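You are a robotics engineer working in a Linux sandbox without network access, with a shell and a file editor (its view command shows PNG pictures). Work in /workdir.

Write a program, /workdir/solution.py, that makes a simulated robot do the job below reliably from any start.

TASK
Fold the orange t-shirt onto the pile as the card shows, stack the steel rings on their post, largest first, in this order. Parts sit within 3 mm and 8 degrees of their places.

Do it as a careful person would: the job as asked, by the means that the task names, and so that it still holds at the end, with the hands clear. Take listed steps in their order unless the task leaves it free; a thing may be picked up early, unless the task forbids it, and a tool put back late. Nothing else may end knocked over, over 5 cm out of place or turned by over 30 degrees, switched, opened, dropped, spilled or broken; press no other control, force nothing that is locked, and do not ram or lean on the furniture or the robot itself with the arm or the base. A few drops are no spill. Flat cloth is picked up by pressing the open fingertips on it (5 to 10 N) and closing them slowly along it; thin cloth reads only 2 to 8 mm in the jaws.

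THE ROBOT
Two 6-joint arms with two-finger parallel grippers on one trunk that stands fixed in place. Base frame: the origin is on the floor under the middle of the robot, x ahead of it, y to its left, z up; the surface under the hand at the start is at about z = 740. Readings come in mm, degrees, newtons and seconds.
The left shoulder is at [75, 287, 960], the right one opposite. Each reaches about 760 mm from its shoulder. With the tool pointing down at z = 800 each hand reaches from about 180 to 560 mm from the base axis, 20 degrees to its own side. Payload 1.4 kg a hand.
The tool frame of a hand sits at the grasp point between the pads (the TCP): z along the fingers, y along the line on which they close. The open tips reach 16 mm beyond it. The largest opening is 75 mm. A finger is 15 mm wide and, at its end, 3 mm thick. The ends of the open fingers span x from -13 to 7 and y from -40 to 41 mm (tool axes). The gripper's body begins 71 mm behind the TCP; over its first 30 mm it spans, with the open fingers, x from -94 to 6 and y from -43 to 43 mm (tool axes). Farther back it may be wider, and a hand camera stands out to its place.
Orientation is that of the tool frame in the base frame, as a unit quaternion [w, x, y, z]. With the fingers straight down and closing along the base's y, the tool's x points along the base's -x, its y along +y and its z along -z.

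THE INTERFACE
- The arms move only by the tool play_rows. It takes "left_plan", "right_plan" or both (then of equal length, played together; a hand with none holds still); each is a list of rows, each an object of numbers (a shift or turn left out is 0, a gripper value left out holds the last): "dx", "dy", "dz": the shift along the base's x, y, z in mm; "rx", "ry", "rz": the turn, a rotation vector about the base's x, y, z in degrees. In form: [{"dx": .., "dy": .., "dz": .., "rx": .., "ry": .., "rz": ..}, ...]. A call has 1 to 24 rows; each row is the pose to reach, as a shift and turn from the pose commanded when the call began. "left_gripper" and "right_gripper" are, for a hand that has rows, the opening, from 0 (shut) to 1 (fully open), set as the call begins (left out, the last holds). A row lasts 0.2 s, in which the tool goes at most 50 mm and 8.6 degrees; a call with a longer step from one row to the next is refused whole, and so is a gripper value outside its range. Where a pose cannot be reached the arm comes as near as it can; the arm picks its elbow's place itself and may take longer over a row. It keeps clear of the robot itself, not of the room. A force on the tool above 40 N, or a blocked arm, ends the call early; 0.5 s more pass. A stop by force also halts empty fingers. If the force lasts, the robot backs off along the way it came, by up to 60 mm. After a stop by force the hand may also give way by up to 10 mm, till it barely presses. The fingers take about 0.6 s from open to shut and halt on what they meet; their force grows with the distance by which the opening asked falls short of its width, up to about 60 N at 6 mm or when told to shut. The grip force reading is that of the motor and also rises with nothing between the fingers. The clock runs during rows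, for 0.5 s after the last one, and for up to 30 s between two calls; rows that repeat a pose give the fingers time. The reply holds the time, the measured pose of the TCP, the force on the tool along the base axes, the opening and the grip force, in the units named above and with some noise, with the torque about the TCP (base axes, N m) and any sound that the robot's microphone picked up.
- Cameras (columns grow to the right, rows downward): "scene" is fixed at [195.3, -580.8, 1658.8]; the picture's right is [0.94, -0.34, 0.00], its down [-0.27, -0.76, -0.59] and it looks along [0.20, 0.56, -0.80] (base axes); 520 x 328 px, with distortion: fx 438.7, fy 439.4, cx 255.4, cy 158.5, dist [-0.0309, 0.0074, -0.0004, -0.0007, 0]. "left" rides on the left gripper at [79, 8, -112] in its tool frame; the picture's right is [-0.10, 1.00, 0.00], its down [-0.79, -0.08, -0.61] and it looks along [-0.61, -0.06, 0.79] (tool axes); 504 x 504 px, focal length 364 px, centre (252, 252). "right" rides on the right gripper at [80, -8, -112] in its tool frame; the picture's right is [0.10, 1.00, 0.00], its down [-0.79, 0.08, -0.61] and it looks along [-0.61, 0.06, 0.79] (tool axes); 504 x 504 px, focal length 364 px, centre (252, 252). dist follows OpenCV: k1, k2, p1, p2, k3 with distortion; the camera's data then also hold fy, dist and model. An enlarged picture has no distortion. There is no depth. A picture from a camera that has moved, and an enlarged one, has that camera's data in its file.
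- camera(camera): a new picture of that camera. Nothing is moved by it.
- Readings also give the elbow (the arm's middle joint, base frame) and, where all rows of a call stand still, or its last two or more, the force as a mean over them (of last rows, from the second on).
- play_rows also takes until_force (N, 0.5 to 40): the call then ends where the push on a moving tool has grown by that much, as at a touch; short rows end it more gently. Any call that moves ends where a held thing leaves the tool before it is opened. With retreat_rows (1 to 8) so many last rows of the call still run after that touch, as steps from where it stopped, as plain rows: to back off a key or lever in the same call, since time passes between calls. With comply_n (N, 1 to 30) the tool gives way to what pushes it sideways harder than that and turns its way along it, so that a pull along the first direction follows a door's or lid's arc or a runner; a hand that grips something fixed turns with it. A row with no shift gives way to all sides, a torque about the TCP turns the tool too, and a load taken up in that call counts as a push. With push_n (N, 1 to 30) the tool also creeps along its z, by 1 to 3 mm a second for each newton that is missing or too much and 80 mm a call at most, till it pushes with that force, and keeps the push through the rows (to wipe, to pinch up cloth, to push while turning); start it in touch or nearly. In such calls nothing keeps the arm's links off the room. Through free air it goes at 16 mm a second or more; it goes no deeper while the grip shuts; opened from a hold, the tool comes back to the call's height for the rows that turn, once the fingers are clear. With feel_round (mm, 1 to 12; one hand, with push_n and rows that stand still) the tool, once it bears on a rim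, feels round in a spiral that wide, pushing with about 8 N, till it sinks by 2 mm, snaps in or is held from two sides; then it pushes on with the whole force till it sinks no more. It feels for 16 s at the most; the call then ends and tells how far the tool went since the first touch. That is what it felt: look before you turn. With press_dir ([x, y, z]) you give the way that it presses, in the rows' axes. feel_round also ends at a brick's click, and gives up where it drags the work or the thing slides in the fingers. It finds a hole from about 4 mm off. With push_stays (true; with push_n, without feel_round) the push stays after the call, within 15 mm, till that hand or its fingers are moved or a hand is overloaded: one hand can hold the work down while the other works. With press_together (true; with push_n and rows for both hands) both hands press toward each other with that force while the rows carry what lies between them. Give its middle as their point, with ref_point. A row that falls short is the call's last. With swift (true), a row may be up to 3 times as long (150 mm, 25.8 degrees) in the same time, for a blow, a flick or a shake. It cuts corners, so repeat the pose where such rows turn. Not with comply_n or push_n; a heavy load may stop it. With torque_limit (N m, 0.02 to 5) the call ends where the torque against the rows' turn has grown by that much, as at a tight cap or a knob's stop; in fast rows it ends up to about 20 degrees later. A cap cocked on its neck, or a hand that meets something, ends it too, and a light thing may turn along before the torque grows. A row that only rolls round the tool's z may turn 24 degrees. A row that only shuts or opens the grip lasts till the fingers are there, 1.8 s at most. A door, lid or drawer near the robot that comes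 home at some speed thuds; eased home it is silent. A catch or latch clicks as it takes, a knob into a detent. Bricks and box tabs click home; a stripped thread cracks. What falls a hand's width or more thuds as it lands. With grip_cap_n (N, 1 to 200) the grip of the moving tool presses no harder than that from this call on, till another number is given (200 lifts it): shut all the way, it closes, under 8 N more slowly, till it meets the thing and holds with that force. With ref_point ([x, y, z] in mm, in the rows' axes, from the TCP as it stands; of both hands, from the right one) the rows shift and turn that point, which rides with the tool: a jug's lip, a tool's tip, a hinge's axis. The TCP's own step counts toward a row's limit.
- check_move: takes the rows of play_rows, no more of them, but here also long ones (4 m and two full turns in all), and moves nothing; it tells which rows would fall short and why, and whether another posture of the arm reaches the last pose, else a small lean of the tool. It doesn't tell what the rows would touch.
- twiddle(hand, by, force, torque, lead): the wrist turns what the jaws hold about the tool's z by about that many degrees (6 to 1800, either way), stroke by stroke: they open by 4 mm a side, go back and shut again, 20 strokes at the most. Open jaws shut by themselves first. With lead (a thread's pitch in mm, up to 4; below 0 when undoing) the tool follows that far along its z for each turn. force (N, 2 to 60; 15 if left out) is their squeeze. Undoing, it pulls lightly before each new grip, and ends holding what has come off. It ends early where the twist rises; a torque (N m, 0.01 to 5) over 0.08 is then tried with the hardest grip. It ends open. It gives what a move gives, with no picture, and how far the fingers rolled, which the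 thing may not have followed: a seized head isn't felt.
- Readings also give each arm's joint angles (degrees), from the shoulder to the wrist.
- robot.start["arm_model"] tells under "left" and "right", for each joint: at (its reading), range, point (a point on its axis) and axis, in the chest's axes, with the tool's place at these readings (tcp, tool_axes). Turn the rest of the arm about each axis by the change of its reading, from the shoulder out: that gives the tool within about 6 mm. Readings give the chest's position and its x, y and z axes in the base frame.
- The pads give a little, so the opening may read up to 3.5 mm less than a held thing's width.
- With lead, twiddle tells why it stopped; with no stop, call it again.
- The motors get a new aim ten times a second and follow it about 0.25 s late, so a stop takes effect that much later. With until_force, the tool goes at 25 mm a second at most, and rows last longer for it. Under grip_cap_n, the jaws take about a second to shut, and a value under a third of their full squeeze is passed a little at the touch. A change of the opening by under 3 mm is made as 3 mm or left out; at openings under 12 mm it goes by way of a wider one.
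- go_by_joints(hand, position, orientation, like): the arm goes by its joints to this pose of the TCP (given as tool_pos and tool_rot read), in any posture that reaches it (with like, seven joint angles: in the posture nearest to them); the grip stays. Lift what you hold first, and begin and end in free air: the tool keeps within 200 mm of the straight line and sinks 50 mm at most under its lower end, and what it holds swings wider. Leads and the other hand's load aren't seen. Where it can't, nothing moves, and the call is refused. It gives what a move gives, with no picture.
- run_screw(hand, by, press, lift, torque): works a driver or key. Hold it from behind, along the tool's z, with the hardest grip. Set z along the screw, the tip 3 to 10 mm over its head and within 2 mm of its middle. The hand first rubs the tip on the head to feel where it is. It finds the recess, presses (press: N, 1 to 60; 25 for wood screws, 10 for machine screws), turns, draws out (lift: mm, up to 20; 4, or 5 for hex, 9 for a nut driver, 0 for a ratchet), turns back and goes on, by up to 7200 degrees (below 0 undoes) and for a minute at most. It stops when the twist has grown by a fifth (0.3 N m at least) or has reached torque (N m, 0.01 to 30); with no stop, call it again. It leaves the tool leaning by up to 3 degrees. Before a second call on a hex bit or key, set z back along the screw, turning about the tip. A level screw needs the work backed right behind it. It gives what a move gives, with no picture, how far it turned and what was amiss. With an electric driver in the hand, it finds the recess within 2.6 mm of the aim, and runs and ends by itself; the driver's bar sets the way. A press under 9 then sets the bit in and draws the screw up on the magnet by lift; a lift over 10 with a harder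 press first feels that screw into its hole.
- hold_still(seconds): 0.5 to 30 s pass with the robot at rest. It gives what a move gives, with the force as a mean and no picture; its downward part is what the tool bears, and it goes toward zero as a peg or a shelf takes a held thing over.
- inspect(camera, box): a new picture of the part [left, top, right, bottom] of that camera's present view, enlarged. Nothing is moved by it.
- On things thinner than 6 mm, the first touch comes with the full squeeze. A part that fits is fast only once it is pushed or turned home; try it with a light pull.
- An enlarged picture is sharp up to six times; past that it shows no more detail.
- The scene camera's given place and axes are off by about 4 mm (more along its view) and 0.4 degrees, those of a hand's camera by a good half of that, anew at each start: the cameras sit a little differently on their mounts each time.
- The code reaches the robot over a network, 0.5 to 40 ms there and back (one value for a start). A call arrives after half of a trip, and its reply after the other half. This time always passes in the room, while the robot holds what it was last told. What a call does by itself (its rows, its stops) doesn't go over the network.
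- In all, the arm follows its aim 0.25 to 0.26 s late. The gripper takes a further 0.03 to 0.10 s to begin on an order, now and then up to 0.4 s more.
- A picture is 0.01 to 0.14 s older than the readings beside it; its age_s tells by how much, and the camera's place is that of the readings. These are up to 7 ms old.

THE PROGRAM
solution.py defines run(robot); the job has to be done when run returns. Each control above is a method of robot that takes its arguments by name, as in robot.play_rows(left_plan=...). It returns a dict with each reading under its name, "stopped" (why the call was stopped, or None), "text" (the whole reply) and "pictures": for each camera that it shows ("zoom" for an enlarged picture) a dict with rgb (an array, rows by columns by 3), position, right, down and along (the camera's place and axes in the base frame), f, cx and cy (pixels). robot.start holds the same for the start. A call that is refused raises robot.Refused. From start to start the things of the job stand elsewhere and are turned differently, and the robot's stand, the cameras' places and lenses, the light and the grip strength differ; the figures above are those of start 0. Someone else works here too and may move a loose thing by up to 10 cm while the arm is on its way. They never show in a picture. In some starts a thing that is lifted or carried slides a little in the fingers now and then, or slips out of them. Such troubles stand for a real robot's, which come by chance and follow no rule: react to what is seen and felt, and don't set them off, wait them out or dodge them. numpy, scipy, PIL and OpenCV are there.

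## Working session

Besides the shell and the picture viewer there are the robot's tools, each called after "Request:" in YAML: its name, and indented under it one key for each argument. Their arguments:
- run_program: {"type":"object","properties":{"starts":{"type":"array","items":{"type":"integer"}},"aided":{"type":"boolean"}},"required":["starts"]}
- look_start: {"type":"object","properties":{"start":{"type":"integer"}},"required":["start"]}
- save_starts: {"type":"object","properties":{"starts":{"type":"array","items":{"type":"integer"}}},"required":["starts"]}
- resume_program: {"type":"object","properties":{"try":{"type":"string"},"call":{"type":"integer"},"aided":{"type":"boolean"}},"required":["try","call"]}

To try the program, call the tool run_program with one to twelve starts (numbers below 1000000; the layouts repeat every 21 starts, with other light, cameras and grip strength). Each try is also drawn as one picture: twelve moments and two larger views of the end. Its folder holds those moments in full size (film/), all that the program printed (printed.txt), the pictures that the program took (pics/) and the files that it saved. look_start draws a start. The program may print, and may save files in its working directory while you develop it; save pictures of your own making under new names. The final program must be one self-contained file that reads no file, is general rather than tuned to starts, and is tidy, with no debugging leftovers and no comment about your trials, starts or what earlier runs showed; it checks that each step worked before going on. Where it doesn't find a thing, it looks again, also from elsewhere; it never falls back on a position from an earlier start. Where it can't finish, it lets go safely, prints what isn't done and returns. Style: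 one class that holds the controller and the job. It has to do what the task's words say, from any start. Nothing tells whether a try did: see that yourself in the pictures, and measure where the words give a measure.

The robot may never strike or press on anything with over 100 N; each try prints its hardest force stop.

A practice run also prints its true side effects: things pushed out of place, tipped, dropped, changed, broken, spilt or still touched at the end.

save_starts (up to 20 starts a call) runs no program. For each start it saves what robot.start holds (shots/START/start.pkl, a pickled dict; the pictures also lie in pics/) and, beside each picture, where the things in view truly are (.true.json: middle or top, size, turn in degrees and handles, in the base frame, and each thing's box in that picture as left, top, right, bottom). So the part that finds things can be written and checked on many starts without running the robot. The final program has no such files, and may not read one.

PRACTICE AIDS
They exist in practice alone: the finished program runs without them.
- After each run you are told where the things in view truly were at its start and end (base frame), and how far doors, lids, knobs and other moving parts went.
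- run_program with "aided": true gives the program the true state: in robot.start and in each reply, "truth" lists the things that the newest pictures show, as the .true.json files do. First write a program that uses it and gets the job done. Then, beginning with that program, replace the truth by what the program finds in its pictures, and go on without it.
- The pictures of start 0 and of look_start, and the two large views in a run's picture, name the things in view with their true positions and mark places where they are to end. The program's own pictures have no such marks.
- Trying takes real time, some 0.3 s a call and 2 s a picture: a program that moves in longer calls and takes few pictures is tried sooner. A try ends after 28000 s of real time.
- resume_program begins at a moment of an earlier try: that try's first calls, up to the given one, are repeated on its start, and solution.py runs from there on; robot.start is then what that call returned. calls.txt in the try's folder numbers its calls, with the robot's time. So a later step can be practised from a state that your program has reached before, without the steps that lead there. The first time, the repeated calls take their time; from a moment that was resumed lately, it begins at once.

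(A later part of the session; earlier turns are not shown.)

```bash
cd /workdir; cat src/30_cloth_sight.py dev/base.py dev/c.py dev/c1.py mkc.sh grid.py
```

```text
    # ----------------------------------------------------------- seeing cloth

    @staticmethod
    def cloth(view):
        """1 where the picture shows orange cloth, print and all, else 0."""
        red, green, blue = cv2.split(cv2.GaussianBlur(view['rgb'], (0, 0), 0.8))
        warm = ((red - blue > 0.46 * (red + 10)) & (green > 0.36 * red) & (red > 50)).astype(np.uint8)
        warm = cv2.morphologyEx(warm, cv2.MORPH_OPEN, np.ones((3, 3)))
        outlines = cv2.findContours(warm, cv2.RETR_EXTERNAL, cv2.CHAIN_APPROX_NONE)[0]
        return cv2.drawContours(warm, outlines, -1, 1, cv2.FILLED).astype(np.float32)

    def rim(self, view):
        """The pixels at which the cloth borders on the bare table."""
        cloth = self.cloth(view)
        bare = ((view['rgb'].min(2) > 60) & (cloth == 0)).astype(np.uint8)
        bare = cv2.dilate(cv2.erode(bare, np.ones((3, 3))), np.ones((9, 9)))
        pixels = np.argwhere((cv2.dilate(cloth, np.ones((3, 3))) > cv2.erode(cloth, np.ones((3, 3))))
                             & (bare > 0))[:, ::-1]
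        return pixels[self.in_sight(view, pixels)]

    @staticmethod
    def frame(pose):
        """Origin on the table, and axes, of a thing at x, y and yaw."""
        return vec(pose[0], pose[1], TABLE), turn([0, 0, pose[2]])

    def local(self, pose, points):
        origin, axes = self.frame(pose)
        return ((points - origin) @ axes)[..., :2]

    @staticmethod
    def outside(points, outline):
        """How far points lie outside an outline; below zero within it."""
        sides = np.roll(outline, -1, 0) - outline
        ways = points[:, None] - outline
        ways -= np.clip((ways * sides).sum(-1) / (sides ** 2).sum(-1), 0, 1)[..., None] * sides
        nearest = np.linalg.norm(ways, axis=-1).argmin(1)
        way, side = ways[np.arange(len(points)), nearest], sides[nearest]
        return np.linalg.norm(way, axis=1) * np.sign(side[:, 0] * way[:, 1] - side[:, 1] * way[:, 0])

    def locate(self, view, outline, height):
        """The rough pose at which an outline covers cloth best, and how well it does: up to 1."""
        cloth, places, seen = self.from_above(view, self.cloth(view), height, (0, 900, 4), (-600, 800, 4))
        signs, middle, best = np.float32((2 * cloth - 1) * seen), outline.mean(0), (None, -1)
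        for yaw in range(-28, 29, 4):
            rot = turn([0, 0, yaw])[:2, :2]
            corners = np.int32((outline - middle) @ rot.T / 4 + 90.5)[:, ::-1]
            stamp = cv2.fillPoly(np.zeros((181, 181), np.float32), [corners], 1)
            scores = cv2.filter2D(signs, -1, 2 * stamp - cv2.dilate(stamp, np.ones((15, 15))),
                                  borderType=cv2.BORDER_CONSTANT)
            scores /= cv2.dilate(stamp, np.ones((15, 15))).sum()
            if scores.max() > best[1]:
                place = places.reshape(-1, 3)[scores.argmax(), :2] - rot @ middle
                best = vec(*place, yaw), scores.max()
        return best

    def fit_outline(self, views, outline, height, poses, trust=1.0):
        """One pose of an outline that suits all views, each of which has shown it at a rough pose.

        Also gives how the first view's camera is truly turned and shifted."""
        rims = []
        for view, pose in zip(views, poses):
            pixels = self.rim(view)
            near = np.abs(self.outside(self.local(pose, self.ground(view, pixels, height)), outline)) < 30
            rims.append(pixels[near][::1 + near.sum() // 200])
        doubts = np.concatenate([np.repeat([3.0 if view['on_hand'] else 0.4, 4.0], 3) for view in views])

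        def misses(x, scale):
            off = np.concatenate([
                self.outside(self.local(x, self.ground(self.corrected(view, *skew), pixels, height)), outline)
                for view, pixels, skew in zip(views, rims, x[3:].reshape(-1, 2, 3))])
            return np.r_[np.sign(off) * np.sqrt(np.log1p((off / scale) ** 2)), trust * x[3:] / doubts]

        x = np.r_[poses[0], 0 * doubts]
        for scale in (15, 5, 2):
            x = least_squares(misses, x, args=[scale], max_nfev=20).x
        return x[:3], x[3:9].reshape(2, 3)

    def fit_box(self, points, yaw):
        """Pose and size of the rectangle that a rim follows, its length within 45 degrees of a yaw."""
        centre, _, angle = cv2.minAreaRect(np.float32(points[:, :2]))
        pose = vec(*centre, (angle - yaw + 45) % 90 - 45 + yaw)
        x = least_squares(lambda x: self.outside(self.local(x, points), BOX * x[3:]),
                          np.r_[pose, np.ptp(self.local(pose, points), axis=0)], loss='soft_l1', f_scale=3).x
        return x[:3], x[3:]

    def edge_near(self, view, place, outward, span=28, half=12):
        """How far beyond a place the cloth's edge lies in a view from close by, or None."""
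        along, across = np.meshgrid(np.arange(-span, span) + 0.5, np.arange(-half, half + 1))
        pixels = self.project(view, place + along[..., None] * outward
                              + across[..., None] * np.cross(UP, outward))
        cuts = self.sample(self.cloth(view), pixels)
        cuts = cuts[(cuts[:, :3].mean(1) > 0.9) & (cuts[:, -3:].mean(1) < 0.1)]
        return np.median(cuts.sum(1)) - span if len(cuts) > half / 2 else None

# ---------------------------------------------------------------- dev
import os,sys,time,pickle
np.set_printoptions(precision=1, suppress=True, linewidth=170)
A=vec; rv=turn
def quiet(): sys.stdout=open('log.txt','w',buffering=1)
def startno(): return int(os.getcwd().split('start')[1].split('_')[0])
def save(name,rgb): cv2.imwrite(name,np.ascontiguousarray(rgb[...,::-1]))
def proj(pic,P):
    d=np.atleast_2d(P)-pic['position']
    z=d@pic['along']; x=d@pic['right']/z; y=d@pic['down']/z
    if 'dist' in pic:
        k1,k2,p1,p2,k3=pic['dist']; r2=x*x+y*y; g=1+k1*r2+k2*r2**2+k3*r2**3
        x,y=x*g+2*p1*x*y+p2*(r2+2*x*x),y*g+p1*(r2+2*y*y)+2*p2*x*y
    return np.c_[pic['f']*x+pic['cx'],pic.get('fy',pic['f'])*y+pic['cy']]
class Dev(Job):
    n=0; t0=time.time()
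    def call(s,name,**a):
        r=Job.call(s,name,**a); s.n+=1
        if r.get('stopped'): print('STOP',s.n,r['stopped'])
        ex={k:v for k,v in r.items() if not k.startswith(('left_','right_','chest','stop','hardest')) and 'joints allow' not in k and 'own' not in k and k not in('clock','text','pictures','truth','arm_model','taken')}
        if ex: print('NOTE',s.n,str(ex)[:300])
        return r
    def cam(s,c): return s.call('camera',camera=c)['pictures'][c]
    def zoom(s,box,c='scene'): return s.call('inspect',camera=c,box=[int(b) for b in box])['pictures']['zoom']
    def tcp(s,h): return np.array(s.state[h+'_tool_pos'],float)
    def truth(s,name):
        for t in s.state.get('truth',[]):
            if t['name']==name: return t
    def log(s,tag,h='left'):
        st=s.state; p,R=s.pose(h); g,G=s.pose(h,s.goal[h])
        print(f"[{s.n}] {tag} t={st['clock']} rt={time.time()-s.t0:.0f} tip={p} err={p-g} {turn_of(R@G.T)} z={R[:,2].round(2).tolist()} F={st[h+'_force']} o={st[h+'_opening']}",flush=True)
    def check(s,name):
        d={k:v for k,v in s.__dict__.items() if k!='robot'}; d['state']={k:v for k,v in s.state.items() if k!='pictures'}
        pickle.dump(d,open(f'ck_{name}.pkl','wb')); print('CHECK',name,s.n)
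    @classmethod
    def resume(c,robot,path):
        s=c.__new__(c); s.__dict__.update(pickle.load(open(path,'rb'))); s.robot=robot; s.state.update(robot.start); return s
class C(Dev):
    k=0; tag=''
    def T(s):
        t=s.truth('orange t-shirt'); s.lastT=t or getattr(s,'lastT',None); return s.lastT
    def tl(s,pose=None):
        t=s.T(); P=np.array(t['own_corners']+[t['neck']],float)
        if pose is not None: P[:,:2]=s.local(pose,P)
        return (P-[0,0,740]).astype(int).tolist(),'top',t['top_z']-740
    def keep(s,name,view):
        s.k+=1; pickle.dump(dict(view,rgb=view['rgb'].astype(np.uint8),truth=s.state.get('truth'),poses={h:s.pose(h) for h in HANDS},shirt=s.shirt,pile=s.pile),open(f'v{s.k:03d}_{name}.pkl','wb'))
    def look(s,c,box=None):
        v=Job.look(s,c,box); s.keep(s.tag+c,v); return v
    def snapshot(s,name,hands=HANDS):
        ims=[s.cam(h)['rgb'][:330] for h in hands]; save(name+'.png',np.vstack(ims)[::-1,::-1])
    def top(s,view,name,z,xs=(150,710),ys=(0,450),base=740,marks=()):
        im=s.from_above(view,view['rgb'],z,xs,ys)[0].clip(0,255).astype(np.uint8).copy()
        for pose,outline in marks:
            o,ax=s.frame(pose); P=o[:2]+outline@ax[:2,:2].T-[xs[0],ys[0]]; cv2.polylines(im,[np.int32(P[:,::-1])],True,(0,0,255),1)
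        im=im[::-1,::-1].copy(); cv2.putText(im,f"top {s.T()['top_z']-base:.0f}",(5,len(im)-8),0,.9,(0,0,255),2); save(name+'.png',im)
    no=0
    def overview(s,y):
        v=Job.overview(s,y); s.top(v,f'o{s.no}',748); print(f'o{s.no}',*s.tl()); s.no+=1; return v
    def follow_shirt(s):
        v=Job.follow_shirt(s); P=s.local(s.shirt,s.ground(v,s.rim(v),745)); P=P[(P[:,1]<0)&(P[:,1]>-200)]
        print('  shirt',s.shirt,'fold',[int(-P[abs(P[:,0]-u)<8,1].min(initial=0)) for u in (20,140,260,340,400)]); return v
    def measure(s,*a):
        p,z,r=Job.measure(s,*a); P=s.local(p,r); P=P[abs(P[:,1])<190]
        us=np.linspace(-z[0]/2+20,z[0]/2-35,5)
        print('  box',p,z,'ends',np.percentile(P[:,0],(1,99)),'L',[int(P[abs(P[:,0]-u)<8,1].max(initial=0)) for u in us],'R',[int(-P[abs(P[:,0]-u)<8,1].min(initial=0)) for u in us]); return p,z,r
    def edge_near(s,*a,**k):
        r=Job.edge_near(s,*a,**k); print('  edge',r if r is None else round(r,1),end=''); return r
    def take_edge(s,*a):
        r=Job.take_edge(s,*a); s.brief('shut',HANDS); s.snapshot(s.tag+'0'); print('  held',r if r is None else r.round().tolist(),*s.tl(a[0])); return r
    def brief(s,tag,hands):
        print(f'  [{s.n}] {tag} t={s.state["clock"]} rt={time.time()-s.t0:.0f}',*[f"| {s.pose(h)[0]} e{s.miss(h)} z{s.pose(h)[1][:2,2].round(1)} Fz{s.state[h+'_force'][2]} o{s.opening(h)}" for h in hands])
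    def touch_down(s,t,*a,**k):
        Job.touch_down(s,t,*a,**k); s.brief('down',t)
    def pinch(s,t,*a):
        r=Job.pinch(s,t,*a); s.brief('shut',t)
        return r
    def fold_hem(s,hem,*a):
        s.check('hem'); s.tag='h'; s.ref=hem; r=Job.fold_hem(s,hem,*a); s.tag=''; return r
    def turn_over(s,*a):
        s.check('turn'); s.tag='t'; s.ref=s.pile; s.ref0=a[0]; print('  turn',a); r=Job.turn_over(s,*a); s.tag=''; return r
    def carry(s,*a,**k):
        r=Job.carry(s,*a,**k); s.brief('carried',HANDS)
        if len(a[0])==6 and s.tag=='t': s.snapshot('tp')
        if len(a[0])==3 and s.tag=='t': s.snapshot('tl'); print('  lifted',*s.tl(s.ref0))
        if k.get('hold')==3: save('hang.png',s.scene()['rgb'].astype(np.uint8)); s.snapshot('t1'); print('  hang',*s.tl(s.ref))
        return r
    def let_go(s,hands,*a):
        s.brief('laid',hands)
        if len(hands)==2: s.snapshot(s.tag+'2'); print('  laid',*s.tl(s.ref))
        Job.let_go(s,hands,*a)
        if len(hands)==2: s.snapshot(s.tag+'3'); print('  freed',*s.tl(s.ref))
    def farthest(s,*a):
        r=Job.farthest(s,*a); print('  farthest',r if r is None else round(r,1)); return r
    def left_behind(s,*a):
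        r=Job.left_behind(s,*a); print('  behind',round(float(r),2)); return r
    def turn_in(s,side,edge,slant,*a):
        r=Job.turn_in(s,side,edge,slant,*a); s.cam('left'); print('  turned',side,edge,r,*s.tl(s.shirt)); return r
    def pat(s):
        o,ax=s.frame(s.pile); h='right'; s.park('left'); rot=attitude(s.pile[2])
        for u,v in ((60,0),(0,0),(-70,45),(-70,-45),(0,-45),(0,45),(65,45),(65,-45)):
            p=o+ax@(u,v,50)
            s.travel({h:(p+60*UP,rot)},OPEN); s.touch_down({h:(p,rot)},6,LEVEL); s.move({h:(p+60*UP,rot)},pace=30); s.cam(h); print('  pat',u,v,s.T()['top_z']-782)
    def pile_view(s,name):
        s.park('left')
        s.travel({'right':(A(s.pile[0]-10,s.pile[1]-55,1010),turn([0,-10,0])@attitude(-90,0,-33))},OPEN,hold=1,point=TCP); s.tag=name; v=s.look('right'); s.tag=''
        return v
    def result(s,name='res'):
        v=s.pile_view(name); x,y=s.pile[:2].astype(int); s.top(v,name,800,(x-170,x+170),(y-170,y+170),782)
        t=s.T(); print('RESULT rect',s.local(s.pile,np.array(t['corners'])).astype(int).tolist(),'own',*s.tl(s.pile))
    def side_view(s):
        x,y=s.pile[:2]; s.park('right'); s.travel({'left':(A(x,y+250,850),attitude(-90,0,25))},OPEN,hold=1); s.snapshot('side',['left'])
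def true_pile(b,robot):
    b.park('left'); b.travel({'right':(A(280,-235,1010),turn([0,-10,0])@attitude(-90,0,-33))},0,hold=1,point=TCP); b.tag='p0'; b.look('right')
    t=max([t for t in b.state['truth']+robot.start['truth'] if t['name'].startswith('folded')],key=lambda t:t['centre'][2]); b.pile=A(*t['centre'][:2],t['yaw']+90)

import traceback
def run(robot):
    quiet(); b=C(robot); k=startno()//21%12
    b.o=dict(e=92,lean=30,bulge=20,arch=47,h=280,t1=30,drag=8,hem=(36,6,-8),over=0,open=30,low=16,short=(36,27)[k//2%2],top=((-32,64),(-42,56))[k%2]+((10,18,26)[k%3],(6,16)[k//6])); print(b.o)
    try:
        true_pile(b,robot); print('pile',b.pile)
        try: b.fold_shirt()
        except Unfinished as e: print('UNFINISHED',e)
        b.result(); b.side_view()
    except Exception: print(traceback.format_exc())
#!/bin/bash
cd /workdir; ./mk.sh src/00_head.py src/10_motion.py src/20_sight.py src/30_cloth_sight.py src/35_fold.py src/40_rings.py dev/base.py dev/c.py "$@"
import sys,glob,cv2,numpy as np,re
# grid.py runprefix names(,) cols scale
ds=sorted(glob.glob(f'runs/{sys.argv[1]}*'),key=lambda d:(d.split('_')[0],int(re.search(r'start(\d+)',d).group(1)))); ims=[]; sc=float(sys.argv[4]); cols=int(sys.argv[3])
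for d in ds:
    for n in sys.argv[2].split(','):
        for f in sorted(glob.glob(f'{d}/{n}.png')):
            im=cv2.resize(cv2.imread(f),None,fx=sc,fy=sc,interpolation=cv2.INTER_AREA)
            cv2.putText(im,d[5:].replace('start','')+' '+f.split('/')[-1][:-4],(3,14),0,.45,(0,255,0),1); ims.append(im)
H=max(i.shape[0] for i in ims); W=max(i.shape[1] for i in ims)
ims=[np.pad(i,((0,H-i.shape[0]),(0,W-i.shape[1]),(0,0))) for i in ims]
while len(ims)%cols: ims.append(ims[0]*0)
cv2.imwrite('pics/m.png',np.vstack([np.hstack(ims[i:i+cols]) for i in range(0,len(ims),cols)]))
```

```bash
cd /workdir; for s in 781 799 830; do echo == $s; sed -n '/CHECK turn/,$p' runs/022_start$s/log.txt | cut -c1-260; done
```

```text
== 781
CHECK turn 87
  turn (array([356.9, 211. ,   6.2]), np.float64(228.41397231531184), np.float64(80.51507931788994))
  edge -2.1  edge 2.8  edge -23.4  edge 3.8STOP 96 stopped in row 7 (left hand): the force on the tool passed its limit at 43 N (the readings are from after the stop); the commanded pose is now the measured one
  [98] down t=172.7 rt=1236 | [339.5 265.8 764.9] e[-0.9  1.6  3.9] z[ 0.6 -0.5] Fz12.4 o56.1 | [370.5 193.1 774.7] e[-0.3  3.  11.1] z[0.5 0.6] Fz5.1 o56.3
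  edge 10.1  edge 6.9  edge -1.0  edge 4.0  [103] down t=176.8 rt=1259 | [338.2 276.8 764.3] e[-9.7  0.8  7.3] z[ 0.6 -0.4] Fz29.3 o55.9 | [356.5 163.8 773.1] e[-5.8  8.8 14.1] z[0.5 0.6] Fz14.6 o56.1
  edge 7.8  edge 6.2  edge -1.0  edge 4.3STOP 106 stopped in row 3 (left hand): the force on the tool passed its limit at 47 N (the readings are from after the stop); the commanded pose is now the measured one
  [106] carried t=177.9 rt=1263 | [338.4 276.9 765.6] e[0. 0. 0.] z[ 0.6 -0.4] Fz6.3 o56.3 | [359.8 168.3 773.8] e[0. 0. 0.] z[0.5 0.6] Fz8.4 o56.1
STOP 109 stopped in row 1 (right hand): the force on the tool passed its limit at 40 N (the readings are from after the stop); the commanded pose is now the measured one
  [109] carried t=178.9 rt=1274 | [360.6 276.9 761.4] e[0. 0. 0.] z[ 0.6 -0.4] Fz5.6 o44.0 | [375.9 164.9 770.7] e[0. 0. 0.] z[0.5 0.6] Fz8.5 o45.1
STOP 110 stopped in row 1 (left hand): the force on the tool passed its limit at 44 N (the readings are from after the stop); the commanded pose is now the measured one
  [110] carried t=180.1 rt=1289 | [366.5 277.1 757.8] e[0. 0. 0.] z[ 0.6 -0.4] Fz4.7 o33.0 | [388.2 170.7 769.3] e[0. 0. 0.] z[0.5 0.6] Fz2.3 o31.9
  [111] carried t=180.8 rt=1300 | [371.7 277.1 752.7] e[-2.1  0.5  6.9] z[ 0.6 -0.4] Fz21.7 o21.1 | [391.4 167.8 763.6] e[ 3.1  8.2 15.9] z[0.5 0.6] Fz6.1 o21.8
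STOP 112 stopped in row 1 (left hand): the force on the tool passed its limit at 40 N (the readings are from after the stop); the commanded pose is now the measured one
  [112] carried t=181.7 rt=1312 | [373.1 276.7 750.3] e[0. 0. 0.] z[ 0.6 -0.4] Fz4.9 o11.0 | [391.5 168.4 762.5] e[0. 0. 0.] z[0.5 0.6] Fz0.1 o7.5
  [113] carried t=182.6 rt=1327 | [381.9 276.4 749.7] e[14.1  0.4 11.5] z[ 0.7 -0.4] Fz5.5 o3.3 | [389.7 169.4 759.5] e[ 7.4 10.4 19.3] z[0.6 0.6] Fz4.0 o2.2
  [113] shut t=182.6 rt=1327 | [381.9 276.4 749.7] e[14.1  0.4 11.5] z[ 0.7 -0.4] Fz5.5 o3.3 | [389.7 169.4 759.5] e[ 7.4 10.4 19.3] z[0.6 0.6] Fz4.0 o2.2
  held [[-6.0, -4.0], [63.0, -55.0]] [[41, 52, 19], [56, -70, 25], [85, 42, 10], [87, -11, 16], [18, 5, 2]] top 47.0
  [116] carried t=184.2 rt=1354 | [392.1 282.2 814.8] e[2.6 2.  2.8] z[ 0.6 -0.4] Fz-0.7 o3.3 | [408.6 160.6 818.1] e[4.1 1.3 6.1] z[0.5 0.6] Fz-1.5 o2.2
  lifted [[51, 51, 83], [78, -72, 64], [86, 45, 33], [88, -9, 31], [36, 5, 64]] top 88.0
  behind 0.0
  behind 0.0
  [121] carried t=187.0 rt=1393 | [ 395.8  280.9 1021.3] e[ 0.2 -0.  -5.1] z[ 0.4 -0.4] Fz-2.9 o3.3 | [ 413.4  164.1 1029.1] e[4.7 4.3 2.7] z[0.3 0.6] Fz-0.9 o2.2
  [122] carried t=192.0 rt=1444 | [ 215.3 -179.1 1022.5] e[-0.5  2.5 -3.9] z[ 0.3 -0.6] Fz-2.4 o3.1 | [ 219.3 -303.2 1024.2] e[-3.1  0.1 -2. ] z[0.4 0.3] Fz0.9 o2.2
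  hang [[-107, 50, 284], [-100, -69, 259], [-105, 50, 194], [-115, -14, 205], [-129, 7, 271]] top 293.0
  [126] carried t=196.8 rt=1501 | [ 419.9 -175.1  808.2] e[-4.3 -4.5 10.2] z[-0.1 -0.7] Fz2.0 o3.3 | [ 429.1 -294.3  799.3] e[-1.4 -2.   1.3] z[-0.2  0.5] Fz1.4 o2.2
  [126] laid t=196.8 rt=1501 | [ 419.9 -175.1  808.2] e[-4.3 -4.5 10.2] z[-0.1 -0.7] Fz2.0 o3.3 | [ 429.1 -294.3  799.3] e[-1.4 -2.   1.3] z[-0.2  0.5] Fz1.4 o2.2
  laid [[104, 50, 65], [79, -72, 44], [4, 46, 58], [15, -16, 50], [85, 2, 66]] top 84.0
  freed [[114, 34, 48], [79, -72, 46], [3, 47, 58], [15, -17, 50], [90, 0, 51]] top 83.0
RESULT rect [[-90, 75], [-97, -91], [95, -92], [104, 88]] own [[114, 34, 48], [79, -72, 46], [3, 47, 58], [15, -17, 50], [90, 0, 51]] top 83.0
== 799
CHECK turn 81
  turn (array([364.9, 209.9,   8.4]), np.float64(219.28475419767832), np.float64(82.99022823877584))
  edge -4.3  edge 0.3  edge -28.3  edge 0.4STOP 89 stopped in row 6 (left hand): the force on the tool passed its limit at 44 N (the readings are from after the stop); the commanded pose is now the measured one
  [90] down t=154.8 rt=1142 | [360.5 265.1 764.3] e[-0.9 -0.2  4.9] z[ 0.5 -0.4] Fz25.5 o63.2 | [383.2 180.5 774.9] e[1.7 0.4 7.5] z[0.4 0.6] Fz5.1 o63.6
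  edge -0.0  edge 4.7  edge -8.5  edge 3.6STOP 94 stopped in row 4 (left hand): the force on the tool passed its limit at 40 N (the readings are from after the stop); the commanded pose is now the measured one
  [96] down t=159.0 rt=1192 | [354.3 267.6 764.4] e[-1.3 -0.4  5.6] z[ 0.5 -0.4] Fz25.3 o63.2 | [377.6 171.5 773.9] e[ 1.5  0.6 11. ] z[0.4 0.5] Fz6.9 o63.6
  edge 0.9  edge 5.2  edge -7.4  edge 1.6STOP 99 stopped in row 3 (left hand): the force on the tool passed its limit at 52 N (the readings are from after the stop); the commanded pose is now the measured one
  [99] carried t=160.2 rt=1210 | [355.3 267.6 764.7] e[0. 0. 0.] z[ 0.5 -0.4] Fz2.9 o63.6 | [377.1 172.7 775.2] e[0. 0. 0.] z[0.4 0.6] Fz3.1 o63.6
STOP 102 stopped in row 2 (left hand): the force on the tool passed its limit at 58 N (the readings are from after the stop); the commanded pose is now the measured one
  [102] carried t=161.3 rt=1228 | [355.4 268.9 760.8] e[0. 0. 0.] z[ 0.5 -0.4] Fz1.8 o51.6 | [414.9 169.5 771.6] e[0. 0. 0.] z[0.4 0.6] Fz5.7 o51.6
STOP 103 stopped in row 2 (left hand): the force on the tool passed its limit at 48 N (the readings are from after the stop); the commanded pose is now the measured one
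  [103] carried t=162.8 rt=1244 | [357.7 270.1 757.9] e[0. 0. 0.] z[ 0.5 -0.4] Fz4.9 o38.4 | [391.5 171.8 769.6] e[0. 0. 0.] z[0.4 0.6] Fz-0.3 o37.8
STOP 104 stopped in row 1 (left hand): the force on the tool passed its limit at 50 N (the readings are from after the stop); the commanded pose is now the measured one
  [104] carried t=164.3 rt=1264 | [363.9 271.1 754.8] e[0. 0. 0.] z[ 0.5 -0.4] Fz4.7 o25.6 | [410.2 175.5 768.2] e[0. 0. 0.] z[0.4 0.6] Fz0.8 o24.8
STOP 105 stopped in row 1 (left hand): the force on the tool passed its limit at 40 N (the readings are from after the stop); the commanded pose is now the measured one
  [105] carried t=165.7 rt=1280 | [368.1 271.8 751.8] e[0. 0. 0.] z[ 0.5 -0.4] Fz6.0 o12.6 | [409.9 174.4 765.1] e[0. 0. 0.] z[0.4 0.6] Fz2.5 o12.0
STOP 106 stopped in row 2 (left hand): the force on the tool passed its limit at 40 N (the readings are from after the stop); the commanded pose is now the measured one
  [106] carried t=166.7 rt=1296 | [381.  270.4 751.8] e[0. 0. 0.] z[ 0.5 -0.4] Fz-0.5 o4.0 | [410.3 175.1 765.7] e[0. 0. 0.] z[0.4 0.6] Fz0.4 o4.4
  [106] shut t=166.7 rt=1296 | [381.  270.4 751.8] e[0. 0. 0.] z[ 0.5 -0.4] Fz-0.5 o4.0 | [410.3 175.1 765.7] e[0. 0. 0.] z[0.4 0.6] Fz0.4 o4.4
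  held [[-5.0, -2.0], [59.0, -51.0]] [[22, 57, 12], [33, -35, 22], [86, 27, 16], [98, -69, 7], [23, -9, 2]] top 44.0
  [109] carried t=168.1 rt=1320 | [396.6 277.6 810.4] e[-7.7  0.4 -1.6] z[ 0.5 -0.4] Fz-2.3 o4.0 | [423.8 166.6 813.6] e[-0.6  1.1  1.6] z[0.4 0.6] Fz-2.1 o4.4
  lifted [[37, 61, 72], [47, -36, 66], [85, 29, 17], [98, -70, 10], [21, -11, 2]] top 85.0
  behind 0.42
  behind 0.09
  [114] carried t=170.7 rt=1360 | [ 406.7  278.8 1008.4] e[-2.7  0.8 -0.9] z[ 0.4 -0.4] Fz-1.2 o4.0 | [ 429.4  163.5 1003.3] e[ 3.5 -2.2 -5.9] z[0.3 0.6] Fz-1.7 o4.4
  [115] carried t=175.6 rt=1420 | [ 167.   -32.6 1004.7] e[-8.4  0.7 -4.6] z[ 0.3 -0.5] Fz-1.4 o4.0 | [ 170.4 -146.2 1008.8] e[-3.   0.4 -0.5] z[0.4 0.5] Fz1.1 o4.4
  hang [[-127, 60, 265], [-121, -39, 264], [16, 129, 41], [-74, 103, 31], [-10, 169, 2]] top 282.0
  [119] carried t=180.3 rt=1488 | [368.9 -36.8 795.4] e[-2.6 -0.2 -2.6] z[-0.4 -0.5] Fz1.7 o4.0 | [ 371.4 -150.1  794.6] e[ 1.9 -0.  -3.4] z[-0.4  0.5] Fz0.5 o4.2
  [119] laid t=180.3 rt=1488 | [368.9 -36.8 795.4] e[-2.6 -0.2 -2.6] z[-0.4 -0.5] Fz1.7 o4.0 | [ 371.4 -150.1  794.6] e[ 1.9 -0.  -3.4] z[-0.4  0.5] Fz0.5 o4.2
  laid [[77, 58, 58], [84, -28, 57], [26, 121, 50], [-74, 102, 36], [-11, 168, 2]] top 102.0
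  freed [[86, 53, 48], [80, -22, 48], [26, 121, 50], [-74, 102, 36], [-11, 168, 2]] top 102.0
RESULT rect [[-85, 159], [-21, -74], [121, -60], [70, 167]] own [[86, 53, 48], [80, -22, 48], [26, 121, 50], [-74, 102, 36], [-11, 168, 2]] top 102.0
== 830
CHECK turn 83
  turn (array([343.3, 202. ,   8. ]), np.float64(221.84075318297454), np.float64(85.44510855103823))
  edge -3.5  edge 5.8  edge -21.5  edge -1.0  [94] down t=170.6 rt=1173 | [332.3 258.2 762.6] e[-2.2 -0.1  5.4] z[ 0.6 -0.6] Fz20.2 o55.9 | [353.5 162.1 775.2] e[ 0.3 -0.1 11.1] z[0.5 0.5] Fz10.9 o55.9
  edge -1.1  edge 4.0  edge -4.6  edge 8.0  [100] down t=175.8 rt=1198 | [328.7 257.4 762.6] e[-7.3 -3.6  5.5] z[ 0.6 -0.6] Fz14.2 o55.9 | [341.8 143.6 774.1] e[-4.9 -0.8 10.6] z[0.5 0.6] Fz14.2 o55.9
  edge -1.7  edge 3.3  edge -4.9  edge 9.3STOP 103 stopped in row 6 (left hand): the force on the tool passed its limit at 50 N (the readings are from after the stop); the commanded pose is now the measured one
  [103] carried t=177.7 rt=1206 | [331.5 257.5 760.2] e[0. 0. 0.] z[ 0.6 -0.5] Fz2.5 o56.2 | [343.  144.4 774.2] e[0. 0. 0.] z[0.5 0.5] Fz5.1 o56.2
STOP 106 stopped in row 1 (left hand): the force on the tool passed its limit at 46 N (the readings are from after the stop); the commanded pose is now the measured one
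  [106] carried t=178.9 rt=1221 | [333.2 256.6 756.1] e[0. 0. 0.] z[ 0.6 -0.4] Fz3.6 o44.8 | [354.1 150.4 771.3] e[0. 0. 0.] z[0.5 0.6] Fz5.7 o45.2
STOP 107 stopped in row 1 (left hand): the force on the tool passed its limit at 44 N (the readings are from after the stop); the commanded pose is now the measured one
  [107] carried t=180.0 rt=1233 | [335.1 258.1 752.5] e[0. 0. 0.] z[ 0.6 -0.4] Fz3.0 o33.8 | [358.3 150.6 767.9] e[0. 0. 0.] z[0.5 0.6] Fz6.5 o33.8
  [108] carried t=181.3 rt=1248 | [344.6 260.1 747.8] e[-9.  -2.6  1.9] z[ 0.6 -0.4] Fz20.8 o22.4 | [368.  157.9 764.9] e[ 4.5  9.2 12.6] z[0.5 0.6] Fz3.8 o22.0
  [109] carried t=182.8 rt=1267 | [362.1 264.4 745.4] e[11.4  2.1  3.2] z[ 0.7 -0.4] Fz1.7 o11.0 | [365.8 157.9 761.6] e[ 5.3  9.6 13.1] z[0.5 0.6] Fz3.7 o10.6
  [110] carried t=183.8 rt=1282 | [358.3 263.  746.3] e[10.5  1.   7.8] z[ 0.7 -0.4] Fz2.4 o4.2 | [365.4 157.1 760.9] e[ 7.8  9.3 16.1] z[0.5 0.6] Fz3.8 o2.7
  [110] shut t=183.8 rt=1282 | [358.3 263.  746.3] e[10.5  1.   7.8] z[ 0.7 -0.4] Fz2.4 o4.2 | [365.4 157.1 760.9] e[ 7.8  9.3 16.1] z[0.5 0.6] Fz3.8 o2.7
  held [[-3.0, -9.0], [59.0, -56.0]] [[19, 66, 21], [27, -63, 8], [94, 64, 15], [90, -36, 11], [14, 0, 2]] top 45.0
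  [113] carried t=185.4 rt=1307 | [374.  265.5 815.9] e[ 4.8 -1.5  3.9] z[ 0.7 -0.4] Fz-1.2 o4.2 | [380.  150.4 813.2] e[0.3 1.4 1.2] z[0.5 0.6] Fz-2.5 o2.7
  lifted [[30, 67, 89], [37, -67, 58], [92, 64, 17], [89, -36, 11], [12, 0, 2]] top 90.0
  behind 0.67
  behind 0.58
  [118] carried t=187.8 rt=1342 | [ 381.1  269.1 1030.9] e[8.5 1.7 3. ] z[ 0.5 -0.4] Fz-2.3 o4.2 | [ 395.7  154.4 1036.4] e[6.8 4.2 8.6] z[0.3 0.6] Fz-1.8 o2.7
  [119] carried t=193.4 rt=1402 | [ 174.2 -183.6 1024.8] e[ 2.1  1.5 -3. ] z[ 0.3 -0.6] Fz-1.8 o4.2 | [ 178.3 -306.1 1028.6] e[-1.2 -4.1 -1.7] z[0.5 0.2] Fz0.8 o2.3
  hang [[-122, 67, 293], [-108, -66, 282], [16, 144, 26], [-74, 128, 14], [-41, 205, 2]] top 298.0
  [123] carried t=198.4 rt=1472 | [ 391.1 -178.5  803.1] e[ 5.8 -0.9  5.1] z[-0.2 -0.7] Fz0.6 o3.8 | [ 390.5 -296.9  797.8] e[ 1.  -1.  -0.2] z[-0.2  0.5] Fz1.6 o2.3
  [123] laid t=198.4 rt=1472 | [ 391.1 -178.5  803.1] e[ 5.8 -0.9  5.1] z[-0.2 -0.7] Fz0.6 o3.8 | [ 390.5 -296.9  797.8] e[ 1.  -1.  -0.2] z[-0.2  0.5] Fz1.6 o2.3
  laid [[103, 64, 67], [104, -59, 47], [22, 137, 20], [-73, 127, 12], [-41, 205, 2]] top 105.0
  freed [[121, 55, 44], [103, -58, 45], [22, 137, 20], [-73, 127, 12], [-41, 205, 2]] top 104.0
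RESULT rect [[-129, 195], [33, -76], [104, -73], [12, 220]] own [[121, 55, 44], [103, -58, 45], [22, 137, 20], [-73, 127, 12], [-41, 205, 2]] top 104.0
```

```bash
cd /workdir; python3 grid.py 022 o4,o5 6 0.55
```

```text
(no output)
```

View /workdir/pics/m.png

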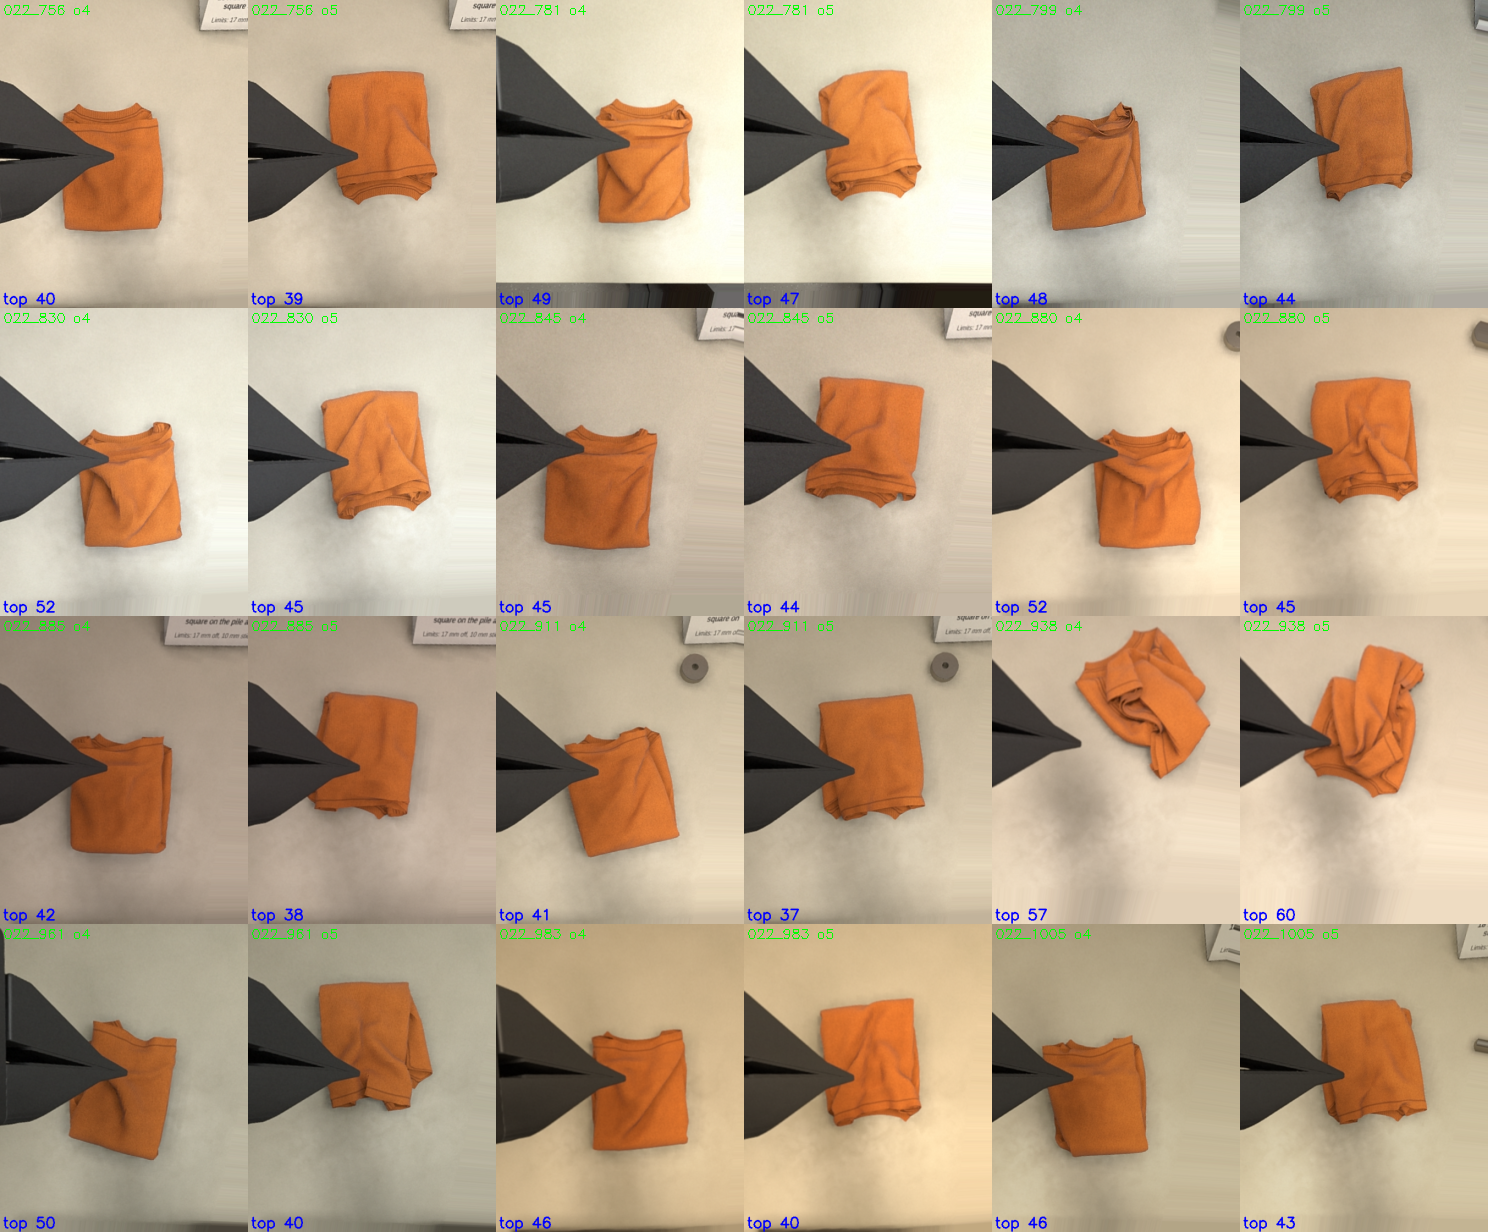

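```bash
cd /workdir; python3 grid.py '022_start[78][0-9][0-9]' tp,t0,tl 6 0.5; for s in 756 885 938; do echo == $s; sed -n '/CHECK turn/,$p' runs/022_start$s/log.txt | cut -c1-200 | grep -v STOP | head -16; done
```

```text
== 756
CHECK turn 81
  turn (array([351.4, 195.7,   5.5]), np.float64(235.64462959844462), np.float64(86.47965536807617))
  [90] down t=158.6 rt=1063 | [355.6 250.4 764.8] e[0.2 0.6 4. ] z[ 0.5 -0.4] Fz22.8 o63.7 | [366.6 135.8 761.7] e[ 0.8 -0.6  6.6] z[0.4 0.5] Fz6.1 o64.0
  [95] down t=162.3 rt=1091 | [354.3 253.8 763.9] e[-0.9  0.9  4.5] z[ 0.5 -0.4] Fz29.3 o63.7 | [363.4 133.9 761.5] e[-1.3  1.1  6.7] z[0.4 0.5] Fz6.9 o64.0
  [98] carried t=163.4 rt=1106 | [355.1 253.8 764.5] e[0. 0. 0.] z[ 0.5 -0.5] Fz9.1 o64.0 | [367.4 137.1 763.3] e[0. 0. 0.] z[0.4 0.5] Fz1.8 o64.0
  [101] carried t=164.5 rt=1121 | [356.  254.8 759.8] e[0. 0. 0.] z[ 0.5 -0.5] Fz9.6 o51.0 | [382.6 135.7 759.5] e[0. 0. 0.] z[0.4 0.5] Fz-0.5 o51.0
  [102] carried t=165.6 rt=1135 | [357.1 252.9 758.1] e[0. 0. 0.] z[ 0.5 -0.5] Fz10.0 o38.9 | [378.9 135.1 756.7] e[0. 0. 0.] z[0.4 0.5] Fz-0.6 o38.1
  [103] carried t=166.6 rt=1147 | [357.  253.1 755.1] e[0. 0. 0.] z[ 0.5 -0.5] Fz10.2 o25.9 | [380.3 136.  752.1] e[0. 0. 0.] z[0.4 0.5] Fz1.1 o25.1
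  [104] carried t=167.8 rt=1164 | [381.9 249.2 753.2] e[11.8 -4.9  7.4] z[ 0.5 -0.5] Fz6.0 o12.7 | [377.1 135.6 749.5] e[2.1 2.  8.2] z[0.4 0.5] Fz1.5 o12.7
  [105] carried t=169.2 rt=1186 | [378.8 252.7 749.2] e[12.9 -1.1  6.8] z[ 0.5 -0.4] Fz4.2 o0.0 | [375.4 136.4 748.4] e[ 4.6  3.2 10.6] z[0.4 0.5] Fz2.8 o3.2
  [105] shut t=169.2 rt=1186 | [378.8 252.7 749.2] e[12.9 -1.1  6.8] z[ 0.5 -0.4] Fz4.2 o0.0 | [375.4 136.4 748.4] e[ 4.6  3.2 10.6] z[0.4 0.5] Fz2.8 o3.2
  held None [[48, 70, 20], [32, -61, 11], [89, 54, 13], [80, -9, 13], [22, 5, 7]] top 38.0
RESULT rect [[115, 461], [101, 300], [302, 287], [310, 452]] own [[122, 438, 24], [123, 306, 18], [168, 425, 12], [163, 361, 13], [98, 374, 2]] top 36.0
== 885
CHECK turn 80
  turn (array([354.5, 246.2,  -6.1]), np.float64(218.05031104997772), np.float64(85.71652127421014))
  edge 6.1  edge -0.2  edge 7.6  edge -3.0  [88] down t=158.0 rt=1082 | [368.6 309.1 760.2] e[-4.2 -2.2  5.5] z[ 0.4 -0.5] Fz17.4 o63.8 | [359.6 177.7 756. ] e[-0.3  3.2  7.3] z[0.5 0.4] Fz7.4 o63.8
  edge 11.6  edge -26.1  edge 6.1  edge -5.0  [92] down t=161.3 rt=1104 | [404.2 311.  763.9] e[ 5.  -3.2  9.7] z[ 0.4 -0.5] Fz7.9 o63.8 | [361.6 178.9 756.4] e[-0.5  3.1  7.7] z[0.5 0.4] Fz4.9 o64.0
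  edge 6.0  edge -13.0  edge 6.0  edge -5.0  [95] carried t=163.1 rt=1129 | [418.7 307.  763.7] e[ 7.3 -0.2  9.4] z[ 0.4 -0.5] Fz7.3 o63.8 | [381.  181.3 756.4] e[-8.4  5.9  7.7] z[0.5 0.5] Fz5.6 o64.
  [98] carried t=164.4 rt=1148 | [417.9 307.2 760.1] e[ 8.7 -0.2  9.3] z[ 0.4 -0.5] Fz6.8 o50.6 | [386.5 180.9 753.1] e[-0.6  5.3  7.8] z[0.5 0.5] Fz2.6 o51.0
  [99] carried t=165.7 rt=1162 | [415.7 307.3 756.8] e[ 8.7 -0.4  9.4] z[ 0.4 -0.5] Fz7.2 o38.5 | [386.4 180.2 749.1] e[1.4 4.4 7.2] z[0.5 0.4] Fz3.6 o38.1
  [100] carried t=166.9 rt=1179 | [412.8 309.3 752.6] e[8.1 1.4 8.6] z[ 0.4 -0.5] Fz5.9 o24.0 | [384.2 179.5 745.5] e[1.5 3.4 7. ] z[0.5 0.4] Fz4.3 o25.1
  [101] carried t=168.2 rt=1211 | [412.4 309.4 749.8] e[9.8 1.2 9.1] z[ 0.4 -0.5] Fz6.8 o12.5 | [384.3 180.7 743.8] e[3.8 4.4 8.7] z[0.5 0.4] Fz2.9 o12.1
  [102] carried t=169.1 rt=1228 | [413.7 309.5 749.2] e[13.3  1.2 12. ] z[ 0.5 -0.5] Fz6.5 o8.6 | [385.8 182.2 745.5] e[ 7.5  5.6 13.8] z[0.5 0.4] Fz4.8 o7.3
  [102] shut t=169.1 rt=1228 | [413.7 309.5 749.2] e[13.3  1.2 12. ] z[ 0.5 -0.5] Fz6.5 o8.6 | [385.8 182.2 745.5] e[ 7.5  5.6 13.8] z[0.5 0.4] Fz4.8 o7.3
  held [[13.0, 5.0], [67.0, -67.0]] [[33, 48, 10], [23, -55, 30], [84, 56, 8], [75, -9, 15], [23, 13, 3]] top 38.0
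  [105] carried t=170.8 rt=1266 | [424.5 308.3 811. ] e[ 2.   0.2 -1. ] z[ 0.4 -0.5] Fz-1.8 o8.1 | [401.2 172.8 810.7] e[ 1.3  0.6 -1.3] z[0.5 0.4] Fz-1.2 o7.3
  lifted [[44, 47, 66], [36, -62, 93], [86, 60, 46], [80, -7, 46], [39, 10, 61]] top 96.0
  behind 0.0
  behind 0.0
== 938
CHECK turn 90
  turn (array([380. , 225.7,  -4.1]), np.float64(257.6378096631582), np.float64(80.51811260907907))
  edge 27.0  edge 3.2  edge -5.4  edge 11.0  [99] down t=183.0 rt=1178 | [388.3 307.1 752.8] e[-5.4 -0.3  3.8] z[ 0.4 -0.5] Fz18.4 o63.8 | [377.8 174.2 768.7] e[ 2.7  0.7 12.1] z[0.5 0.4] Fz8.3 o64.0
  edge 24.8  edge -6.8  edge 8.4  edge 13.1  [104] down t=187.4 rt=1188 | [400.8 304.6 752.5] e[-2.7  0.1  3.8] z[ 0.4 -0.5] Fz13.9 o63.9 | [370.2 161.8 767.7] e[-1.9  1.8 11.4] z[0.5 0.4] Fz11.8 o64.
  [107] carried t=189.1 rt=1200 | [403.3 306.6 752.3] e[0. 0. 0.] z[ 0.4 -0.5] Fz4.4 o64.0 | [394.  172.1 769.9] e[0. 0. 0.] z[0.5 0.5] Fz0.5 o64.1
  [110] carried t=190.3 rt=1217 | [412.9 305.8 748.5] e[0. 0. 0.] z[ 0.4 -0.5] Fz2.2 o50.8 | [399.1 171.1 766.5] e[0. 0. 0.] z[0.5 0.5] Fz3.0 o51.0
  [111] carried t=191.3 rt=1230 | [417.9 304.2 745.1] e[0. 0. 0.] z[ 0.4 -0.5] Fz0.6 o38.7 | [403.5 167.3 763. ] e[0. 0. 0.] z[0.5 0.5] Fz3.0 o38.0
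  [112] carried t=192.3 rt=1242 | [425.9 302.8 740.9] e[0. 0. 0.] z[ 0.4 -0.5] Fz-1.3 o25.7 | [406.8 166.5 759.7] e[0. 0. 0.] z[0.5 0.5] Fz0.1 o25.5
  [113] carried t=193.6 rt=1261 | [436.8 301.  736.3] e[-0.1  0.4  1.2] z[ 0.4 -0.5] Fz1.5 o11.1 | [407.1 165.  753.9] e[-0.6  5.1 11.2] z[0.5 0.5] Fz5.0 o11.7
  [114] carried t=194.5 rt=1275 | [439.  301.5 736.1] e[4.3 0.7 4.4] z[ 0.4 -0.5] Fz3.1 o2.2 | [410.7 167.5 756.4] e[ 5.2  7.4 17. ] z[0.5 0.5] Fz2.7 o4.7
  [114] shut t=194.5 rt=1275 | [439.  301.5 736.1] e[4.3 0.7 4.4] z[ 0.4 -0.5] Fz3.1 o2.2 | [410.7 167.5 756.4] e[ 5.2  7.4 17. ] z[0.5 0.5] Fz2.7 o4.7
  held [[7.0, -12.0], [79.0, -64.0]] [[74, -69, 10], [218, -89, 2], [85, 48, 22], [142, 11, 9], [24, 5, 9]] top 50.0
  [117] carried t=196.1 rt=1302 | [455.4 300.7 814. ] e[-1.3 -0.5  2. ] z[ 0.4 -0.5] Fz-2.1 o2.1 | [424.  159.6 816.7] e[-3.2  3.1  4.7] z[0.5 0.5] Fz-1.6 o4.6
  lifted [[83, -73, 49], [218, -89, 2], [98, 45, 57], [136, 15, 12], [45, -2, 76]] top 97.0
  behind 0.0
  behind 0.0
```

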